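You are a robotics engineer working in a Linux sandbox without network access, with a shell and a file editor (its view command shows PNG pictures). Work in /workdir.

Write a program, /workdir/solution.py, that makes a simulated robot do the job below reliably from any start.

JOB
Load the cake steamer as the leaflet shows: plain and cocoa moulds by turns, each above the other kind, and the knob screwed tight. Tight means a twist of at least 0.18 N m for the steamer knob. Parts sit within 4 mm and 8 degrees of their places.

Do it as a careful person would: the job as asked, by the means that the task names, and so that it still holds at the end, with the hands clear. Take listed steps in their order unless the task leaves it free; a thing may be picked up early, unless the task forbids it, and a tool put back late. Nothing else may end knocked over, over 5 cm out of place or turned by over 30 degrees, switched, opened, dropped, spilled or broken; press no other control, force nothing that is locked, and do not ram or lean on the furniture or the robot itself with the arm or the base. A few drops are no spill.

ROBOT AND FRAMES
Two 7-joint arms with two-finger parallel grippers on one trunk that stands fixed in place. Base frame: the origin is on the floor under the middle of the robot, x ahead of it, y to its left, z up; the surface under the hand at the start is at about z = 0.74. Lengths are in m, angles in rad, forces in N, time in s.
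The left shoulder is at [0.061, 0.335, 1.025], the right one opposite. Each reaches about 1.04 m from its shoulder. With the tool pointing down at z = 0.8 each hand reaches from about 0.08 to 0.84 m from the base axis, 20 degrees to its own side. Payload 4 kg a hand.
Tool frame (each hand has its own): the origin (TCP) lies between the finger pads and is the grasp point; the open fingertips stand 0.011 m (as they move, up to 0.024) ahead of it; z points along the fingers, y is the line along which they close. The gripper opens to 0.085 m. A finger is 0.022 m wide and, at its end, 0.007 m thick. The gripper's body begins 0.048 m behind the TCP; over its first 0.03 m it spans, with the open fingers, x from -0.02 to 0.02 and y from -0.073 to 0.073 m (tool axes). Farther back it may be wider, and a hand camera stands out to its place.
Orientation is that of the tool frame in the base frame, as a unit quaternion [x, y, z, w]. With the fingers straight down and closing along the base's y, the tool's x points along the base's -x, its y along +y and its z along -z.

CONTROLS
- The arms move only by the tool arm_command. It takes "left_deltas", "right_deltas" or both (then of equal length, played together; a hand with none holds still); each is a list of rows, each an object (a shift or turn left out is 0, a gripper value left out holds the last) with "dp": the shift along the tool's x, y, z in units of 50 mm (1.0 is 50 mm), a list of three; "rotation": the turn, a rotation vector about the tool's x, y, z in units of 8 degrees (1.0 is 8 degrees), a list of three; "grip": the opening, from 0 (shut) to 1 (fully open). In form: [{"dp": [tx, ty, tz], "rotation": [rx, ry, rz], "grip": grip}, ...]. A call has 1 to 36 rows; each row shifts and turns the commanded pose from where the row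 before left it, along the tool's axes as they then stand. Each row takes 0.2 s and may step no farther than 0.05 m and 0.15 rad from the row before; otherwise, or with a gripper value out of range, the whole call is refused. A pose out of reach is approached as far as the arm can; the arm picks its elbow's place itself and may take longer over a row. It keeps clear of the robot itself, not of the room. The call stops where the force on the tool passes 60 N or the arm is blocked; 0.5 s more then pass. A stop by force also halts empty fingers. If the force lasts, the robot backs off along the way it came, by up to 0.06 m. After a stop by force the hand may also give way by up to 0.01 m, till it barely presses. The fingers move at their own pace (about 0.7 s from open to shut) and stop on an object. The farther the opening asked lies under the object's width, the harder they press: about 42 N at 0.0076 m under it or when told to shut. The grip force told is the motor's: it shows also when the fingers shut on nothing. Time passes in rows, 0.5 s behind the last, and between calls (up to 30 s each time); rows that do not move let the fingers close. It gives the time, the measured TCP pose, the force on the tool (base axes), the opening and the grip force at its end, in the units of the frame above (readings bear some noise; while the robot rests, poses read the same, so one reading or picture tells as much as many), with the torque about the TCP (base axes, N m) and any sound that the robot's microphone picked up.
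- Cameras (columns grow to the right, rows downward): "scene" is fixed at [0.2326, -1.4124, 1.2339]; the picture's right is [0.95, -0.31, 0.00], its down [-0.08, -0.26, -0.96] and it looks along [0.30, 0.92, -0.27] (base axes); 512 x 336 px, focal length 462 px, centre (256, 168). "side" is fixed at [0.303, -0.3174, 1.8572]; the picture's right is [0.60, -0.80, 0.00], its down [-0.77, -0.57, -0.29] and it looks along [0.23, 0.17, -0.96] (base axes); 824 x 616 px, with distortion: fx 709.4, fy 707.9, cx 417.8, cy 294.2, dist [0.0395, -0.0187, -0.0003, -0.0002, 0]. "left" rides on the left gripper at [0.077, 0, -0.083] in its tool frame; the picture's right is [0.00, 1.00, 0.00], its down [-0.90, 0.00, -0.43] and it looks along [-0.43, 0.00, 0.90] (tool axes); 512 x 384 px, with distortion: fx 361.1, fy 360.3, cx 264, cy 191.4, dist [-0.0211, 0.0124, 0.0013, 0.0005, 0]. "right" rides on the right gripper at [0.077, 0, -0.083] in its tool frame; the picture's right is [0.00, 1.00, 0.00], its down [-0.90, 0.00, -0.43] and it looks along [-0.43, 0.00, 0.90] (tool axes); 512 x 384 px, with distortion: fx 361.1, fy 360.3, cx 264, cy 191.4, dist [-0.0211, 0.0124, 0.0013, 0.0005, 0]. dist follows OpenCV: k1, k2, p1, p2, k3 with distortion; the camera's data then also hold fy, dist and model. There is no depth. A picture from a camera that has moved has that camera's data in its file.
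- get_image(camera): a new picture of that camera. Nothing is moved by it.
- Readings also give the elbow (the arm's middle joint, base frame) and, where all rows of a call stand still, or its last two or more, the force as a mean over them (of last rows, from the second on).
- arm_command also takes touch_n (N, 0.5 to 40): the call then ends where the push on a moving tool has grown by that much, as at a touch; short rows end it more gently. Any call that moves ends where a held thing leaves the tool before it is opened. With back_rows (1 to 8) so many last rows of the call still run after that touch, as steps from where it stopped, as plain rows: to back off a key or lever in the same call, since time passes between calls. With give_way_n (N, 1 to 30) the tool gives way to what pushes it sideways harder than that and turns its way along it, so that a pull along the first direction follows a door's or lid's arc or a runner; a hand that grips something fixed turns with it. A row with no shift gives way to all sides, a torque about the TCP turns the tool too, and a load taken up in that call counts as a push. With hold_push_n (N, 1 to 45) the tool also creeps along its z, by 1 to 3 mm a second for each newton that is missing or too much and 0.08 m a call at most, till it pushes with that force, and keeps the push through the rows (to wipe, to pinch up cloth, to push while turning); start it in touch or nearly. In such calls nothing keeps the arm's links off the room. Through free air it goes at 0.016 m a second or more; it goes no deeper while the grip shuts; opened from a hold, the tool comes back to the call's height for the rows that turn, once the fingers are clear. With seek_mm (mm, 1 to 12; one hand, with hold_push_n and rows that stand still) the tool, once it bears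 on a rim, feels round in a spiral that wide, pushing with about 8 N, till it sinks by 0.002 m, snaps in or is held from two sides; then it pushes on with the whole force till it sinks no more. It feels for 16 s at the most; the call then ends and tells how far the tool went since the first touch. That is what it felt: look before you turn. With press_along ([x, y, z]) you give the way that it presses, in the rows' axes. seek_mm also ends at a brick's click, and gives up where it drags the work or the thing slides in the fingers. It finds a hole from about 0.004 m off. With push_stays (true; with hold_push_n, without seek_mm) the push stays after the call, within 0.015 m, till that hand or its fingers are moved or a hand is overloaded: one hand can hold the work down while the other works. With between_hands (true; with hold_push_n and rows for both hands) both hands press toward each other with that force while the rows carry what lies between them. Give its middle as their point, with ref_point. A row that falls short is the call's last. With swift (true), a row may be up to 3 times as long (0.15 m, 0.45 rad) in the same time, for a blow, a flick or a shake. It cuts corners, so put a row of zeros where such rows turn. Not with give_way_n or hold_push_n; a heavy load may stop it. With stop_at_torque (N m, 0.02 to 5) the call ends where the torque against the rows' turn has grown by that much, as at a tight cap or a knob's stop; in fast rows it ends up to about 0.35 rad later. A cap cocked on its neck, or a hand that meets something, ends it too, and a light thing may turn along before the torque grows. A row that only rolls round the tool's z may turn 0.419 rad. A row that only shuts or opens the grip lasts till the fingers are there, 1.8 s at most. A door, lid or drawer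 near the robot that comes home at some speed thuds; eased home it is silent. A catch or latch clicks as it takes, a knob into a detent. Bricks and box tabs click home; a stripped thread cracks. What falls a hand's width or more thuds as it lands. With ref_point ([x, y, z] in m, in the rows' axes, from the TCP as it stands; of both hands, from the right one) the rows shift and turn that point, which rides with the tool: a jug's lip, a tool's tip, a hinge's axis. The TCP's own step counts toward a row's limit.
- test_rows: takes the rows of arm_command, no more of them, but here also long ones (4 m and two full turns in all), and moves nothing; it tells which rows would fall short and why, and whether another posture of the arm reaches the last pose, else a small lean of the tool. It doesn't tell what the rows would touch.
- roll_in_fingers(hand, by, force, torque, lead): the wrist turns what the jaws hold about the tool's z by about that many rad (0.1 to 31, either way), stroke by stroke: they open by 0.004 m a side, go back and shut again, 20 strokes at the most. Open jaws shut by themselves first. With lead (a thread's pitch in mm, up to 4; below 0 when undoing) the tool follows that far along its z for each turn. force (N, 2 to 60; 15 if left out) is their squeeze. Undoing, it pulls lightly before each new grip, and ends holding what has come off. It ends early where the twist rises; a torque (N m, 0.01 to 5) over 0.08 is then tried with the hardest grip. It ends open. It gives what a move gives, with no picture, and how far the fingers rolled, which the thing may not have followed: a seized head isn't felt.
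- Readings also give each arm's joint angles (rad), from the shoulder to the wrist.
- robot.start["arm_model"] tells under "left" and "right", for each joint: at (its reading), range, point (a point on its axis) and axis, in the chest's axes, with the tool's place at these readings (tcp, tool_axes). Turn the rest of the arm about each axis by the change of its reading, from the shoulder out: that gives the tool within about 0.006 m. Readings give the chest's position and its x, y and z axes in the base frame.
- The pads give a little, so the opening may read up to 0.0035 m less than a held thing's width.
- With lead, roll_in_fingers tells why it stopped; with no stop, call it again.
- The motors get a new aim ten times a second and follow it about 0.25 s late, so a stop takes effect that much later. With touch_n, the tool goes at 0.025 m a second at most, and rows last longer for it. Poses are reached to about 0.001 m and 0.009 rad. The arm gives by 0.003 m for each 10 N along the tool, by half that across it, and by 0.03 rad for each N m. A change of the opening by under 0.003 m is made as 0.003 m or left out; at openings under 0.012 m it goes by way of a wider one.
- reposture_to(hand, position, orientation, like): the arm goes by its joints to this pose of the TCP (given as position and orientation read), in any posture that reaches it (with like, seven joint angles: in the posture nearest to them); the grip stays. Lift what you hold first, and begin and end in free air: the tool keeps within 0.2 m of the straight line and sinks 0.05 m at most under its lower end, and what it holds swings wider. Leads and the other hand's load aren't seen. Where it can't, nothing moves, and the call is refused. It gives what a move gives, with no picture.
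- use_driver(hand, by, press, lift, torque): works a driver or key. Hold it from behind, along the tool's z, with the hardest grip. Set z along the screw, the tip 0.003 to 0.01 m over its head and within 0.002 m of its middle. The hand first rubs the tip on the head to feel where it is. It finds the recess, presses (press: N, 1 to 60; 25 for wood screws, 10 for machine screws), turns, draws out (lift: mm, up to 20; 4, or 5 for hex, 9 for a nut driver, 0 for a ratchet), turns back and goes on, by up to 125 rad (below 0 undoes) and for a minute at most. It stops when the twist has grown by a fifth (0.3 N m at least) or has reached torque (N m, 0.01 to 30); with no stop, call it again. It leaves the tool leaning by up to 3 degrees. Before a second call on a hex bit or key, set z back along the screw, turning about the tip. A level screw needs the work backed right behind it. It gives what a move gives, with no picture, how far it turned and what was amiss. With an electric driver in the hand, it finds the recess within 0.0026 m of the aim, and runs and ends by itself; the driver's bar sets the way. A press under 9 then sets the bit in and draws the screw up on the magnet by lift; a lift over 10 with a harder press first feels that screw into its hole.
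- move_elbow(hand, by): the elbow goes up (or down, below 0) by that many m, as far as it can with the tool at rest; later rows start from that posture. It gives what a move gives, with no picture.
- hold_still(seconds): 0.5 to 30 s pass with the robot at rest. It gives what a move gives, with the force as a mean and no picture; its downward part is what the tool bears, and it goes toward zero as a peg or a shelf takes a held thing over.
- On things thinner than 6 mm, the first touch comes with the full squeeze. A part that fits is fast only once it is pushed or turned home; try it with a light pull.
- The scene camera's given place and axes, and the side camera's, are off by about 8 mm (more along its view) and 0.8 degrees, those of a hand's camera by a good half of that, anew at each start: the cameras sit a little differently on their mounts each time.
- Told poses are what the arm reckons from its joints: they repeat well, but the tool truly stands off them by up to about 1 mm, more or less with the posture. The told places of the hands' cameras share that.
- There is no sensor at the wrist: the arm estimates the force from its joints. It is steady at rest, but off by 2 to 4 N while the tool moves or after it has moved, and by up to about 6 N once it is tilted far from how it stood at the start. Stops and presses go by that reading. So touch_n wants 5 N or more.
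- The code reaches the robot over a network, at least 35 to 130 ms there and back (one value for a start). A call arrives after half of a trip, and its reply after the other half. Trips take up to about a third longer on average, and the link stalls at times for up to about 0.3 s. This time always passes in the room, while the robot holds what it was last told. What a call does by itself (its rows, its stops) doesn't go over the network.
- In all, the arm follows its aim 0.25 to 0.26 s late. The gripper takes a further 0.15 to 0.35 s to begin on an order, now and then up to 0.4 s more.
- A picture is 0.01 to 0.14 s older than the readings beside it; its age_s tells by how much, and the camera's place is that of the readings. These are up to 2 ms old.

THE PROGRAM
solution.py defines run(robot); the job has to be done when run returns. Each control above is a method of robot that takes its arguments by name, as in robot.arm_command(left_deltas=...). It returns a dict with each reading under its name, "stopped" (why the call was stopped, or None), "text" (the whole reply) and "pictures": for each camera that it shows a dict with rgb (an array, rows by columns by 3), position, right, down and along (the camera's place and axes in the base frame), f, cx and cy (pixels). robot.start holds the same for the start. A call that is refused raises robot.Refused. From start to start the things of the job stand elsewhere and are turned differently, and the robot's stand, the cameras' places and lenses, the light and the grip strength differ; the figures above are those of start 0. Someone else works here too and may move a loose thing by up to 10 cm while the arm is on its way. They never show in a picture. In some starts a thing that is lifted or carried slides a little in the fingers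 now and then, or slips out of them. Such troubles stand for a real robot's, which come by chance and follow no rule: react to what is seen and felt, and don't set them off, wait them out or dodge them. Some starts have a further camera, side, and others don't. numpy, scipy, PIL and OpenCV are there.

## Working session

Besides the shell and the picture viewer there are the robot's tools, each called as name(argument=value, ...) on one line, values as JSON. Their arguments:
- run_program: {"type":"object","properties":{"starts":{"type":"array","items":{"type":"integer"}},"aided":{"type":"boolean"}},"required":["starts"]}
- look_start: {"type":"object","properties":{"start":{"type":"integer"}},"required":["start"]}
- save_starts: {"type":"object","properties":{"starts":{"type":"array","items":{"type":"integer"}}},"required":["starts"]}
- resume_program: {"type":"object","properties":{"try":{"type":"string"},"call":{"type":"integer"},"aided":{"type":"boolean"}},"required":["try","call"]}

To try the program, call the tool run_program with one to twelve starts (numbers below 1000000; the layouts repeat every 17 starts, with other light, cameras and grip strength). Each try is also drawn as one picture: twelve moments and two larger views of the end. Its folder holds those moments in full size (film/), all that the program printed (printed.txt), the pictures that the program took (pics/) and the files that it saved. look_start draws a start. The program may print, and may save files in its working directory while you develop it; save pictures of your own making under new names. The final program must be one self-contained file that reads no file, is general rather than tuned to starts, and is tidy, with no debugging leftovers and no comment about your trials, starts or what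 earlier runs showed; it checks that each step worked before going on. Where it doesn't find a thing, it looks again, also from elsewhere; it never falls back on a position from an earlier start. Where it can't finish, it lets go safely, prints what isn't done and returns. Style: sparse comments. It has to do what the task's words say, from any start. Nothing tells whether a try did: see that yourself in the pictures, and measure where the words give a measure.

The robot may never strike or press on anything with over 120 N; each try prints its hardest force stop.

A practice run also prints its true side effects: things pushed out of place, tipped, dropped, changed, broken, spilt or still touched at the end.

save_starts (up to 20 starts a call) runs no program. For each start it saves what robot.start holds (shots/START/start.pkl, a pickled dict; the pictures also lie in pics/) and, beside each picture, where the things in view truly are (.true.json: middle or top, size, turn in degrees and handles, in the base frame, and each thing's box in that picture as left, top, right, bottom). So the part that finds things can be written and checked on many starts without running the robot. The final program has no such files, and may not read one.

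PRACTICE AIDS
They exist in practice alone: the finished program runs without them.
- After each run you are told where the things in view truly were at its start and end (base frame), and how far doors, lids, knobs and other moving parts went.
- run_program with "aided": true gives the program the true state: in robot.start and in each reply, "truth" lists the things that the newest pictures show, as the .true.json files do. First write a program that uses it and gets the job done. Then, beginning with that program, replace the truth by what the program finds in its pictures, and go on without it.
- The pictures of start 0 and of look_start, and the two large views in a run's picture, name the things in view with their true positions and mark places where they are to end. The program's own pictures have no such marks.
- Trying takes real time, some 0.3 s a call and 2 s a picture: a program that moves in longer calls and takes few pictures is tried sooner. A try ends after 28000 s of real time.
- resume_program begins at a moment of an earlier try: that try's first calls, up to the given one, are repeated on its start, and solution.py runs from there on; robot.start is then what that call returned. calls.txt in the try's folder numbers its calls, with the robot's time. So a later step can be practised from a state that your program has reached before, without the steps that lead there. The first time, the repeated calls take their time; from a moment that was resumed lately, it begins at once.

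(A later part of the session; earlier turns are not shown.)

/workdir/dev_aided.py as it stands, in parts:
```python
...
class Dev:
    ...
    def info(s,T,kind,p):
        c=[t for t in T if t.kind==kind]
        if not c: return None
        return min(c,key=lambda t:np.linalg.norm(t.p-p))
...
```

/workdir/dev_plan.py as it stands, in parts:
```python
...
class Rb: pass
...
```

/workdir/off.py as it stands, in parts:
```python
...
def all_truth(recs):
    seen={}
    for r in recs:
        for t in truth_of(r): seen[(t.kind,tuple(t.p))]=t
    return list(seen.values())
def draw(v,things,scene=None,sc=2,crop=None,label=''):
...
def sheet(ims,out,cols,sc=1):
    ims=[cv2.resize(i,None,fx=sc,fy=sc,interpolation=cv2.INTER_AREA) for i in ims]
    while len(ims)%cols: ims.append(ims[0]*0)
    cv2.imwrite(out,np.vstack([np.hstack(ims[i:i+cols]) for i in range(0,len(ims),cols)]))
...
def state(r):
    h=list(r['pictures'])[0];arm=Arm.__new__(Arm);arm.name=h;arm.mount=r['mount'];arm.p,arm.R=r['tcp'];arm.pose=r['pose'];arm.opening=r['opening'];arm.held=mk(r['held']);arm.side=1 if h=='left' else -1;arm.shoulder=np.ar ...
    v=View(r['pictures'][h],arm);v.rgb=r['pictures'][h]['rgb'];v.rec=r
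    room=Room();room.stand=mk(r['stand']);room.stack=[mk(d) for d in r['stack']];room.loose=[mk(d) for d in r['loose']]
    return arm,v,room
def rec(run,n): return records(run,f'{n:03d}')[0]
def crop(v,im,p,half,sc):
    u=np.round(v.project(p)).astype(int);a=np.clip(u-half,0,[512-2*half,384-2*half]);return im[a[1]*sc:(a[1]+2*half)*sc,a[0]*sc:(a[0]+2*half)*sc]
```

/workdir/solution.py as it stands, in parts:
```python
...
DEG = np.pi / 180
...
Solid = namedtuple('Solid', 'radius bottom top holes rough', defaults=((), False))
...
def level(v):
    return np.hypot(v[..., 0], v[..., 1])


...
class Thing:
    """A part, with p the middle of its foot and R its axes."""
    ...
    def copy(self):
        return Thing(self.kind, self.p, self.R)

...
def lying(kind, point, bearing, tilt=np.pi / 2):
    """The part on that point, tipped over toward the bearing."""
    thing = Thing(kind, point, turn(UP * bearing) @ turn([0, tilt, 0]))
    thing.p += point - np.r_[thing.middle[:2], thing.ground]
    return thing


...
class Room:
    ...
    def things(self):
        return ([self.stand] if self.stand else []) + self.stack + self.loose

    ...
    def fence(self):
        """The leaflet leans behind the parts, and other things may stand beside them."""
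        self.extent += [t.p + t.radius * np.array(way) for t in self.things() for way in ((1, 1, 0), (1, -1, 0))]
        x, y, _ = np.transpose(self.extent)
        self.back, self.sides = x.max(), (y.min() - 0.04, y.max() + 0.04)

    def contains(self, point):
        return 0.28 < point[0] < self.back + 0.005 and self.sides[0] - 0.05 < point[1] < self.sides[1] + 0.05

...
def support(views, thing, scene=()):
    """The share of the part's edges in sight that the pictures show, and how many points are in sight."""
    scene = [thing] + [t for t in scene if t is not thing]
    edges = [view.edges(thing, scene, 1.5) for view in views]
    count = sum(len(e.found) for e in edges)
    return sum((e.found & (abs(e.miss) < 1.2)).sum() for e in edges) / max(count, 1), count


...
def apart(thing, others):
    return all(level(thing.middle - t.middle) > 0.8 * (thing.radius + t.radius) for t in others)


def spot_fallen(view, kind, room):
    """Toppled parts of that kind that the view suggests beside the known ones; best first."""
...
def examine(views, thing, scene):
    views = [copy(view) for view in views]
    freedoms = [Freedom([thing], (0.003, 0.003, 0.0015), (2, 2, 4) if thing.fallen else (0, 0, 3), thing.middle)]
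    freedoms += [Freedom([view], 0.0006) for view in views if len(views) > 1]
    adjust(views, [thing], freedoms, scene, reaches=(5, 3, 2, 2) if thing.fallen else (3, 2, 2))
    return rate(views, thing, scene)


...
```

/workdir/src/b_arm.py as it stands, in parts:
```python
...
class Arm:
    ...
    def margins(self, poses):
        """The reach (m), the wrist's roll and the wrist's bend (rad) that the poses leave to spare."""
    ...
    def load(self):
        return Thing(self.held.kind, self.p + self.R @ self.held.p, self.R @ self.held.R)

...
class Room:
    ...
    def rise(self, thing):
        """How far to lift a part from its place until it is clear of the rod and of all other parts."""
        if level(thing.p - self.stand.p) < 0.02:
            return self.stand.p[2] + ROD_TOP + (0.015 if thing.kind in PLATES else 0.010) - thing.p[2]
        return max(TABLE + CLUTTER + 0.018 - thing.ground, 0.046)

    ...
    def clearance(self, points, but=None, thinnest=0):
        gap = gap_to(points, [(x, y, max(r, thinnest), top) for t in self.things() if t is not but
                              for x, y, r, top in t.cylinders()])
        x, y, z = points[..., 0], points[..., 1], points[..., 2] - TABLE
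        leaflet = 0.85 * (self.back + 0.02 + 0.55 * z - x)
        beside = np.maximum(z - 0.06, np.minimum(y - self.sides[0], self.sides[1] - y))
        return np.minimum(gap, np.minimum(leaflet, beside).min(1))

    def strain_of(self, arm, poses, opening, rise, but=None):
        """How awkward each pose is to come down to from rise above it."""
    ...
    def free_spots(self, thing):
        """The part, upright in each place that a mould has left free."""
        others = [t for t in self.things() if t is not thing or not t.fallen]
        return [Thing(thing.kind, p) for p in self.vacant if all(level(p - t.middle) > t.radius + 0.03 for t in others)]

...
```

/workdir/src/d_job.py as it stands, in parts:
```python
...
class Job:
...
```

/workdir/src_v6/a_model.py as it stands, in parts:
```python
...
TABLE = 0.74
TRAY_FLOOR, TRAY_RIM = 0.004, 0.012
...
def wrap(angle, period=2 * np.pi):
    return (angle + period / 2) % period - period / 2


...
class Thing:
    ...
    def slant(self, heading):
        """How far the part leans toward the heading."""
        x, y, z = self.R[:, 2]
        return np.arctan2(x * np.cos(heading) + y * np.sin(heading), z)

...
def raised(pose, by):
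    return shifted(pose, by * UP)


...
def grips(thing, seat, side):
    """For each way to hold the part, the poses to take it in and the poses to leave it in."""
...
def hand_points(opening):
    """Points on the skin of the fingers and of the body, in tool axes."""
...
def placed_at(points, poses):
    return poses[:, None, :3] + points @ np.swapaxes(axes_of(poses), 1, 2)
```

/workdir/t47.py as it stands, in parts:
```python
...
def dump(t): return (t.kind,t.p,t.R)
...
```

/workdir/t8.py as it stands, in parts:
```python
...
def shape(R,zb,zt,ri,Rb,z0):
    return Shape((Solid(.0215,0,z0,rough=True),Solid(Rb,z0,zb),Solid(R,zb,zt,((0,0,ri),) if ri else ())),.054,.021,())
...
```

View /workdir/o.png

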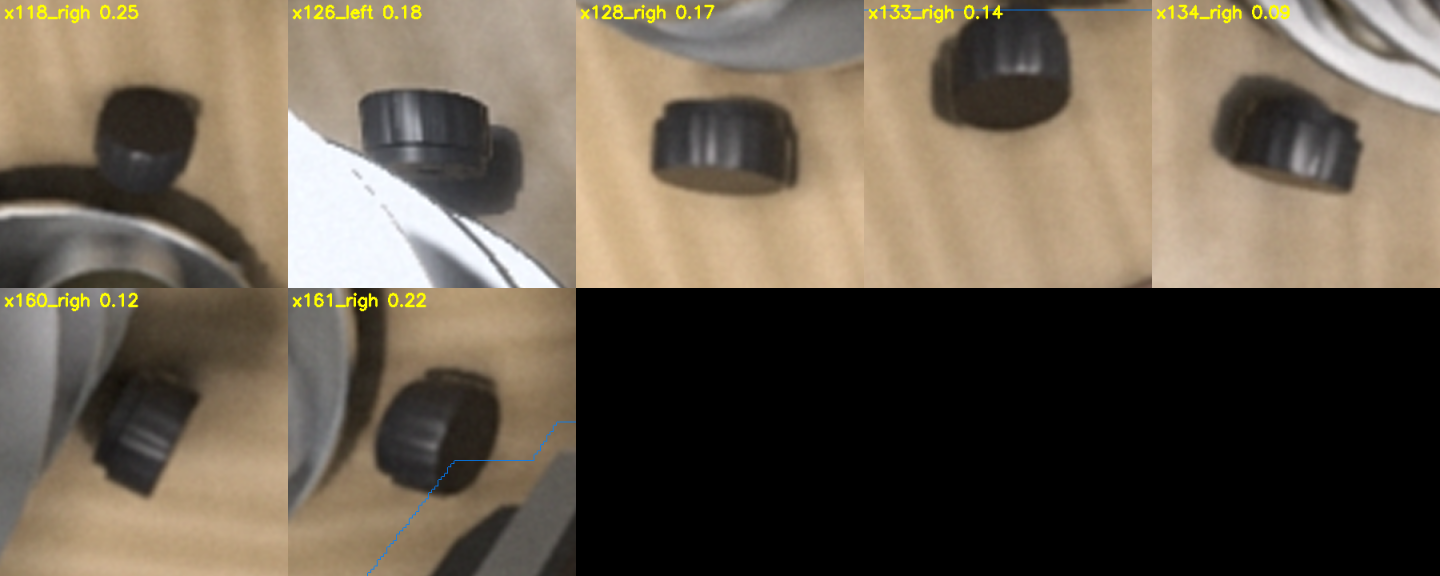

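```bash
cd /workdir && cat > t56.py <<'E'
from off import *
import solution
run='032_start221'
R=[rec(run,n) for n in range(119,165)]
q=[t for t in all_truth(R) if t.kind=='knob'][0];c=np.array(q.info['centre'])
S=[state(r) for r in R];views=[s[1] for s in S];room=S[-1][2];room.extent=list(R[-1]['extent']);room.loose=[];room.fence()
print('contains',room.contains(c),'apart',apart(lying('knob',c,0),room.things()),level(c-room.stand.p))
ims=[];best=None
for v in views:
    if level(v.p-c)<.2:
        f=spot_fallen(v,'knob',room);hit=[(k,t) for k,t in enumerate(f) if level(t.middle-c)<.012]
        print(v.rec['file'][-26:],len(f),[(k,round(level(t.middle-c)*1e3)) for k,t in hit])
        for k,t in hit:
            near=[w for w in views if level(w.p-t.p)<.25];s=examine(near,t,room.things());print('   ',round(s,2),support(near,t,room.things()),np.round(t.middle-c,4),round(t.tilt/DEG),round(np.arctan2(t.R[1,2],t.R[0,2])/DEG))
            if best is None or s>best[0]: best=(s,t)
if best:
    t=best[1];pickle.dump((t.kind,t.p,t.R),open('/tmp/knob.pkl','wb'))
    for v in views:
        if support([v],t,room.things())[1]>10: ims.append(crop(v,draw(v,[t],room.things()+[t],sc=6),c,32,6))
    sheet(ims[:8],'o.png',4)
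E
python3 t56.py
```

```text
contains True apart True 0.10352076863637767
t221/x119_left_look_at.pkl 34 []
t221/x126_left_look_at.pkl 24 [(4, 3), (8, 3)]
    0.72 (np.float64(0.6707692307692308), 325) [-0.0003 -0.0016  0.0013] 95 69
    0.71 (np.float64(0.6676923076923077), 325) [ 0.0001 -0.0007  0.0012] 85 -111
221/x127_right_look_at.pkl 36 []
221/x128_right_look_at.pkl 44 [(0, 2), (1, 2)]
    0.72 (np.float64(0.6656441717791411), 326) [-0.0003 -0.0016  0.0012] 95 69
    0.71 (np.float64(0.6676923076923077), 325) [ 0.0001 -0.0007  0.0012] 85 -111
221/x133_right_look_at.pkl 39 [(13, 7), (18, 7)]
    0.26 (np.float64(0.21511627906976744), 344) [ 0.0007 -0.0053  0.0016] 88 -61
    0.34 (np.float64(0.3055555555555556), 324) [-0.0063  0.0003  0.0009] 91 60
221/x134_right_look_at.pkl 36 [(0, 1), (1, 2)]
    0.71 (np.float64(0.6646153846153846), 325) [ 0.     -0.0007  0.0012] 85 -111
    0.72 (np.float64(0.6687116564417178), 326) [-0.0003 -0.0016  0.0012] 95 69
t221/x150_left_look_at.pkl 22 []
t221/x153_left_look_at.pkl 16 []
221/x157_right_look_at.pkl 29 []
221/x160_right_look_at.pkl 20 [(0, 1), (1, 3)]
    0.71 (np.float64(0.6615384615384615), 325) [ 0.0001 -0.0007  0.0012] 85 -111
    0.72 (np.float64(0.6676923076923077), 325) [-0.0003 -0.0016  0.0013] 95 69
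```

View /workdir/o.png

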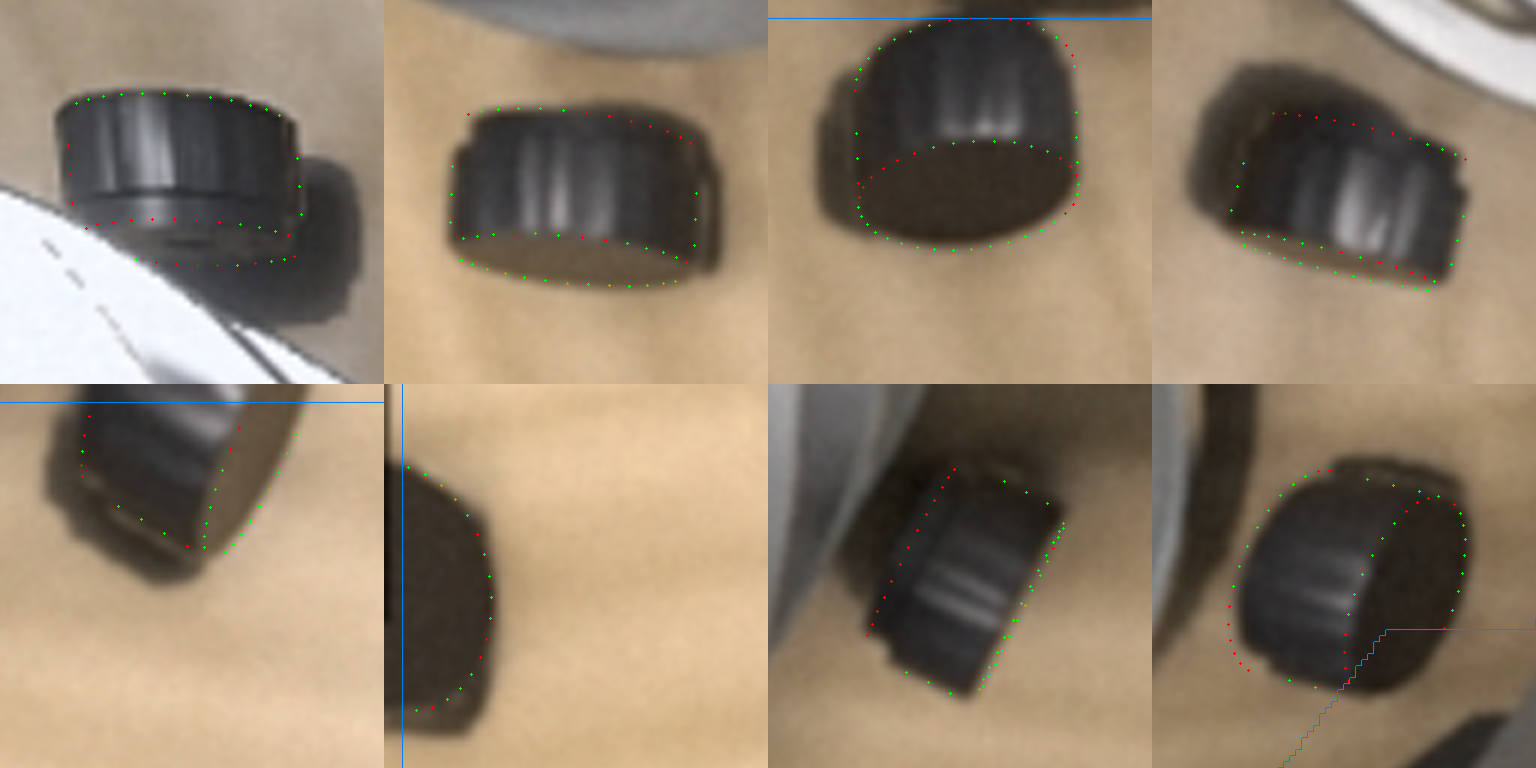

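```bash
cd /workdir && cat > t57.py <<'E'
from dev_plan import *
from off import rec,state
rb=Rb();rb.start=pickle.load(open(f'shots/0/start.pkl','rb'));job=Job(rb);room=job.room
r=rec('032_start221',165);_,_,rm=state(r);room.stand,room.stack,room.loose=rm.stand,rm.stack,rm.loose;room.vacant=r['vacant'];room.extent=r['extent'];room.fence()
print([(t.kind,np.round(t.middle,3),round(t.tilt/DEG),round(np.arctan2(t.R[1,2],t.R[0,2])/DEG)) for t in room.loose])
for a in job.arms: a.pose=a.home;a.opening=.085
t=room.loose[0]
for flip in (0,1):
  if flip: t.p,t.R=2*t.middle-t.p,t.R*[1,-1,-1]
  for arm in job.arms:
    seat=room.free_spots(t)[0]
    for picks,places in grips(t,seat,arm.side):
        _,i=np.unique(np.round(picks[:,3],3),return_index=True)
        for p in picks[i]:
            if abs(p[4])>61*DEG or abs(p[4])<15*DEG: continue
            m=np.minimum(arm.margins(p[None]),arm.margins(raised(p[None],room.rise(t))))[:,0]
            if m.min()<0: continue
            f,b=(placed_at(q,p[None]) for q in hand_points(.044))
            cf,cb=room.clearance(f,t)[0],room.clearance(b,t)[0]
            if min(cf,cb)>-.012: print(flip,arm.name,'h%.0f l%.0f'%(p[3]/DEG,p[4]/DEG),'angle %.0f'%(wrap(p[4]+t.slant(p[3]))/DEG),np.round(m,3),'fing %.1f body %.1f floor %.1f'%(cf*1e3,cb*1e3,(b[...,2].min()-TABLE-TRAY_RIM)*1e3),room.strain_of(arm,p[None],.044,room.rise(t),t))
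E
python3 t57.py
```

```text
[('knob', array([ 0.589, -0.233,  0.756]), 95, 69)]
0 right h-111 l-30 angle -125 [0.205 1.732 0.058] fing -1.5 body 7.8 floor 49.6 [inf]
0 right h-291 l20 angle 115 [0.222 1.029 0.191] fing -1.5 body -6.1 floor 57.5 [inf]
0 right h-291 l30 angle 125 [0.205 1.13  0.058] fing -1.5 body 13.6 floor 39.8 [inf]
1 right h-291 l20 angle -65 [0.217 1.056 0.191] fing 12.5 body 7.8 floor 58.6 [1.44762072]
1 right h-291 l30 angle -55 [0.201 1.159 0.066] fing 12.5 body 27.5 floor 40.9 [0.54351184]
1 right h-111 l-30 angle 55 [0.201 1.703 0.066] fing 12.5 body 21.7 floor 50.8 [0.54351184]
1 right h-111 l-20 angle 65 [0.217 1.806 0.191] fing 12.5 body -7.1 floor 58.6 [inf]
```

```bash
cd /workdir && cat > t58.py <<'E'
from off import *
import solution
R=[rec('032_start221',n) for n in range(119,165)]
S=[state(r) for r in R];views=[s[1] for s in S];room=S[-1][2];room.loose=[]
t0=Thing(*pickle.load(open('/tmp/knob.pkl','rb')));near=[w for w in views if level(w.p-t0.p)<.25]
Thing.solids=property(lambda s:SOL if s.kind=='knob' else s.shape.solids)
out=[]
for rc,hc,rb in product((.0125,.013,.0135,.014),(.003,.004,.005),(.0151,.0155,.016)):
    SOL=(Solid(rc,0,hc),Solid(rb,hc,.018));res=[]
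    for flip in (1,0):
        t=t0.copy()
        if flip: t.p,t.R=2*t.middle-t.p,t.R*[1,-1,-1]
        res.append(round(examine(near,t,room.things()),2));res.append(round(t.tilt/DEG))
    out.append((res,rc,hc,rb))
for r in sorted(out,reverse=True)[:12]: print(r)
E
python3 t58.py | sed 's/np.float64//g'
```

```text
([(0.69), 85, (0.4), 93], 0.014, 0.005, 0.0151)
([(0.68), 85, (0.4), 89], 0.0125, 0.005, 0.0151)
([(0.68), 85, (0.39), 90], 0.013, 0.005, 0.0151)
([(0.68), 85, (0.35), 91], 0.0135, 0.005, 0.0151)
([(0.67), 86, (0.42), 90], 0.0135, 0.004, 0.0155)
([(0.67), 86, (0.37), 88], 0.013, 0.005, 0.0155)
([(0.67), 86, (0.36), 92], 0.0135, 0.005, 0.0155)
([(0.67), 85, (0.35), 92], 0.0125, 0.005, 0.0155)
([(0.66), 86, (0.46), 89], 0.014, 0.004, 0.0155)
([(0.66), 86, (0.42), 91], 0.013, 0.004, 0.0155)
([(0.66), 86, (0.37), 92], 0.014, 0.005, 0.0155)
([(0.66), 85, (0.54), 91], 0.0135, 0.003, 0.0151)
```

```bash
cd /workdir && ls && cat src/a_model.py && cat ed.py mk.sh
```

```text
__pycache__
ba0.pkl
ba0.py
best_mounts.pkl
dev.txt
dev_aided.py
dev_collect.py
dev_drop.py
dev_lib.py
dev_log.py
dev_plan.py
dev_t.py
e1.py
e2.py
e3.py
e4.py
ed.py
explore_lib.py
kin.py
meas.py
mk.sh
mont.py
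mounts.pkl
moves.py
o.png
off.py
pics
plan
resume.py
rows.pkl
runs
shots
solution.py
src
src_v0
src_v1
src_v2
src_v3
src_v4
src_v5
src_v6
start0
summ.py
t1.py
t10.py
t11.py
t12.py
t13.py
t14.py
t15.py
t16.py
t17.py
t18.py
t19.py
t2.py
t20.py
t21.py
t22.py
t23.py
t24.py
t25.py
t26.py
t27.py
t28.py
t29.py
t3.py
t30.py
t31.py
t32.py
t33.py
t34.py
t35.py
t36.py
t37.py
t38.py
t39.out
t39.py
t3b.py
t4.py
t40.py
t41.py
t42.py
t43.py
t44.py
t45.py
t46.py
t47.py
t48.py
t49.py
t5.py
t50.py
t51.py
t52.py
t53.py
t54.py
t55.py
t56.py
t57.py
t58.py
t6.py
t7.py
t8.py
t9.py
truth_all.txt
v
v.png
vis0.py
"""Loads the cake steamer: moulds, spacer, tier, moulds, spacer, cover, sleeve, knob."""
from collections import Counter, namedtuple
from copy import copy, deepcopy
from functools import lru_cache
from itertools import product, takewhile

import cv2
import numpy as np
from scipy.ndimage import gaussian_filter
from scipy.signal import fftconvolve
from scipy.spatial.transform import Rotation

DEG = np.pi / 180
UP = np.array([0.0, 0.0, 1.0])
TABLE = 0.74
TRAY_FLOOR, TRAY_RIM = 0.004, 0.012
CLUTTER = 0.04

# Sizes in m. A solid is a cylinder with round holes (x, y, radius); a rough one shows no true edge.
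Solid = namedtuple('Solid', 'radius bottom top holes rough', defaults=((), False))
# hold: the height of the fingertips over the part's foot; leans: of the hand, in degrees.
Shape = namedtuple('Shape', 'solids width hold leans')
PLATE = 0.0844
HOLES = tuple((0.0371 * x, 0.0371 * y, 0.0236) for x, y in ((1, 1), (-1, 1), (-1, -1), (1, -1)))
BORE = ((0, 0, 0.0062),)
ROD_TOP = 0.189
PLATES, MOULDS = ('stand', 'tier', 'cover'), ('plain', 'cocoa')
MOULD = Shape((Solid(0.0215, 0, 0.018, rough=True), Solid(0.027, 0.018, 0.032), Solid(0.0276, 0.032, 0.0323)),
              0.054, 0.021, (-32, -24, -16, 0, 8, 16, 24, 32))
# A fallen mould also shows the edge of its foot.
FALLEN_MOULD = (Solid(0.0185, -0.0001, 0), Solid(0.018, 0.001, 0.018, rough=True)) + MOULD.solids[1:]
SHAPES = {
    'plain': MOULD,
    'cocoa': MOULD,
    'spacer': Shape((Solid(0.0089, 0, 0.034, BORE),), 0.0176, 0.016, (-34, -28, -20, 0, 20, 30, 38)),
    'tier': Shape((Solid(PLATE, 0, 0.004, HOLES), Solid(0.0104, 0.004, 0.018)), 0.0208, 0.0058, (-32, 35)),
    'cover': Shape((Solid(0.0847, 0, 0.003), Solid(0.0104, 0.010, 0.026, BORE)), 0.0208, 0.012, (-30, -20, 20, 30)),
    'sleeve': Shape((Solid(0.0122, 0, 0.020, BORE),), 0.0244, 0.009, (-30, -20, 0, 10, 20, 30, 38)),
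    'knob': Shape((Solid(0.0151, 0.001, 0.018),), 0.032, 0.009, (-30, -20, -10, 0, 10, 20, 30)),
    'stand': Shape((Solid(PLATE, 0.028, 0.032, HOLES), Solid(0.0104, 0.032, 0.046),
                    Solid(0.0057, 0.046, 0.173, rough=True), Solid(0.0025, 0.173, ROD_TOP)), 0.008, 0.15, ()),
}
# The leaflet's steps: what goes in, the height of its foot over the stand's, and into which hole.
Step = namedtuple('Step', 'kind height hole', defaults=(None,))
STEPS = ([Step(MOULDS[k % 2], 0.014, k) for k in range(4)] + [Step('spacer', 0.046), Step('tier', 0.080)]
         + [Step(MOULDS[k % 2], 0.066, (k + 1) % 4) for k in range(4)]
         + [Step('spacer', 0.098), Step('cover', 0.132), Step('sleeve', 0.158), Step('knob', 0.178)])
TIER = 5
SQUEEZE = {'plain': 0.005, 'cocoa': 0.005, 'sleeve': 0.008}
PITCH, TURNS = 0.0008, 6
NOTCH = 8 * DEG


class Trouble(Exception):
    pass


def unit(v):
    return v / np.linalg.norm(v, axis=-1, keepdims=True)


def turn(v):
    return Rotation.from_rotvec(v).as_matrix()


def wrap(angle, period=2 * np.pi):
    return (angle + period / 2) % period - period / 2


def level(v):
    return np.hypot(v[..., 0], v[..., 1])


def circle(count):
    around = np.arange(count) * 2 * np.pi / count
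    return np.c_[np.cos(around), np.sin(around), 0 * around]


class Thing:
    """A part, with p the middle of its foot and R its axes."""

    def __init__(self, kind, p, R=np.eye(3)):
        self.kind, self.shape = kind, SHAPES[kind]
        self.p, self.R = np.array(p, float), np.array(R, float)
        self.height = self.shape.solids[-1].top
        self.radius = max(s.radius for s in self.shape.solids)

    def copy(self):
        return Thing(self.kind, self.p, self.R)

    @property
    def yaw(self):
        return np.arctan2(self.R[1, 0], self.R[0, 0])

    @property
    def tilt(self):
        return np.arccos(np.clip(self.R[2, 2], -1, 1))

    @property
    def fallen(self):
        return self.tilt > 10 * DEG

    @property
    def solids(self):
        return FALLEN_MOULD if self.shape is MOULD and self.fallen else self.shape.solids

    @property
    def middle(self):
        return self.p + self.R[:, 2] * self.height / 2

    @property
    def ground(self):
        axis = self.R[:, 2]
        return self.p[2] + min(z * axis[2] - s.radius * level(axis) for s in self.solids for z in (s.bottom, s.top))

    def slant(self, heading):
        """How far the part leans toward the heading."""
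        x, y, z = self.R[:, 2]
        return np.arctan2(x * np.cos(heading) + y * np.sin(heading), z)

    def cylinders(self):
        if self.fallen:
            x, y, z = self.middle
            return [(x, y, np.hypot(self.radius, self.height / 2), 2 * z - self.ground)]
        x, y, z = self.p
        return [(x, y, s.radius, z + s.top) for s in self.shape.solids]


def lying(kind, point, bearing, tilt=np.pi / 2):
    """The part on that point, tipped over toward the bearing."""
    thing = Thing(kind, point, turn(UP * bearing) @ turn([0, tilt, 0]))
    thing.p += point - np.r_[thing.middle[:2], thing.ground]
    return thing


# A tool pose is [x, y, z, heading, lean]. The fingers close level; they lean from straight
# down toward the heading, which counts whole turns.
def attitude(heading, lean):
    heading, lean = np.broadcast_arrays(heading, lean)
    ch, sh, cl, sl = np.cos(heading), np.sin(heading), np.cos(lean), np.sin(lean)
    rows = [-cl * ch, -sh, sl * ch, -cl * sh, ch, sl * sh, -sl, 0 * cl, -cl]
    return np.stack(rows, -1).reshape(heading.shape + (3, 3))


def axes_of(pose):
    return attitude(pose[..., 3], pose[..., 4])


def shifted(pose, by):
    return pose + np.r_[by, 0, 0]


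def raised(pose, by):
    return shifted(pose, by * UP)


def fingertip(opening):
    return np.sqrt(0.05715 ** 2 - (opening / 2 - 0.005) ** 2) - 0.0325


def grip_pose(shape, foot, heading, lean):
    """The pose in which the lowest corners of the pads lie on the part's sides."""
    across = 0.0085 * np.clip(lean / (30 * DEG), -1, 1)
    point = foot + UP * (shape.hold + (0.011 - abs(across)) * abs(np.sin(lean)))
    tcp = point - attitude(heading, lean) @ [across, 0, fingertip(shape.width)]
    return np.concatenate([tcp, np.stack(np.broadcast_arrays(heading, lean), -1)], -1)


def slant_pose(thing, heading, angle):
    """The pose near that heading that grips a part however it lies, at that angle to its axis."""
    axis = thing.R[:, 2]
    if level(axis) > 0.17:
        heading = heading + wrap(np.arctan2(axis[1], axis[0]) - heading, np.pi)
    lean = wrap(angle - thing.slant(heading))
    tool = attitude(heading, lean)[..., 2]
    tip = thing.p + (thing.shape.hold + 0.007) * axis + 0.007 * tool
    tip[..., 2] = np.maximum(tip[..., 2], thing.ground + 0.003 + 0.011 * abs(np.sin(lean)))
    return np.concatenate([tip - fingertip(thing.shape.width) * tool, np.stack([heading, lean], -1)], -1)


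def grips(thing, seat, side):
    """For each way to hold the part, the poses to take it in and the poses to leave it in."""
    shape, headings = thing.shape, side * np.arange(-70, 380, 10) * DEG
    if thing.fallen:
        return [[slant_pose(t, headings, angle) for t in (thing, seat)] for angle in np.arange(-175, 180, 10) * DEG]
    ends = headings + (wrap(seat.yaw - thing.yaw, np.pi / 2) if thing.kind == 'tier' else 0)
    return [(grip_pose(shape, thing.p, headings, lean), grip_pose(shape, seat.p, ends, lean))
            for lean in np.array(shape.leans) * DEG]


def finger_boxes(opening):
    y, tip = opening / 2, fingertip(opening)
    boxes = [(-0.011, 0.011, y, y + 0.007, tip - 0.006, tip),
             (-0.011, 0.011, y, y + 0.014, tip - 0.040, tip - 0.006),
             (-0.0195, 0.0195, y, y + 0.033, tip - 0.056, tip - 0.040),
             (-0.0195, 0.0195, y, y / 2 + 0.053, -0.05, tip - 0.056)]
    return boxes + [(a, b, -d, -c, e, f) for a, b, c, d, e, f in boxes]


EYE, GAZE = np.array([0.077, 0, -0.083]), np.array([-0.43, 0, 0.903])
BODY_BOXES = [(-0.0195, 0.0195, -0.073, 0.073, -0.095, -0.048),
              (-0.055, -0.031, -0.018, 0.018, -0.120, -0.083),
              (0.035, 0.065, -0.006, 0.006, -0.125, -0.103),
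              (0.062, 0.099, -0.015, 0.015, -0.116, -0.083),
              (0.035, 0.077, -0.047, 0.047, -0.170, -0.133)]


@lru_cache(maxsize=None)
def hand_points(opening):
    """Points on the skin of the fingers and of the body, in tool axes."""
    def skin(box):
        spans = np.reshape(box, (3, 2))
        ticks = [np.linspace(a, b, int((b - a) / 0.011) + 2) for a, b in spans]
        grid = np.stack(np.meshgrid(*ticks), -1).reshape(-1, 3)
        return grid[np.isin(grid[:, 0], spans[0]) | (grid[:, 2] == spans[2, 1])]
    barrel = [0.038 * circle(24) + UP * z for z in (-0.10, -0.12, -0.14, -0.16, -0.19, -0.22)]
    return (np.vstack([skin(box) for box in finger_boxes(opening)]),
            np.vstack([skin(box) for box in BODY_BOXES] + barrel))


def gap_to(points, cylinders):
    """For each set of points, its least distance to posts that rise from the table."""
    gap = np.full(len(points), 0.1)
    low, high = points.min(1) - 0.05, points.max(1) + 0.05
    for x, y, r, top in cylinders:
        near = ((low[:, 0] < x + r) & (high[:, 0] > x - r) & (low[:, 1] < y + r)
                & (high[:, 1] > y - r) & (low[:, 2] < top))
        if near.any():
            q = points[near]
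            out, over = np.hypot(q[..., 0] - x, q[..., 1] - y) - r, q[..., 2] - top
            if r > 0.05:
                over = 7 * over  # the height of a plate is known well
            d = np.where((out > 0) & (over > 0), np.hypot(out, over), np.maximum(out, over))
            gap[near] = np.minimum(gap[near], d.min(1))
    return gap


def placed_at(points, poses):
    return poses[:, None, :3] + points @ np.swapaxes(axes_of(poses), 1, 2)
A,B,C,D,L='src/a_model.py','src/b_arm.py','src/c_vision.py','src/d_job.py','dev_log.py'
def sub(f,a,b,n=1):
    s=open(f).read();assert s.count(a)>=1,(f,a);assert n==0 or s.count(a)==n,(f,a,s.count(a));open(f,'w').write(s.replace(a,b))
#!/bin/bash
cd /workdir; cat src/a_model.py src/b_arm.py src/c_vision.py src/d_job.py "$@" > solution.py; python3 -m py_compile solution.py
```

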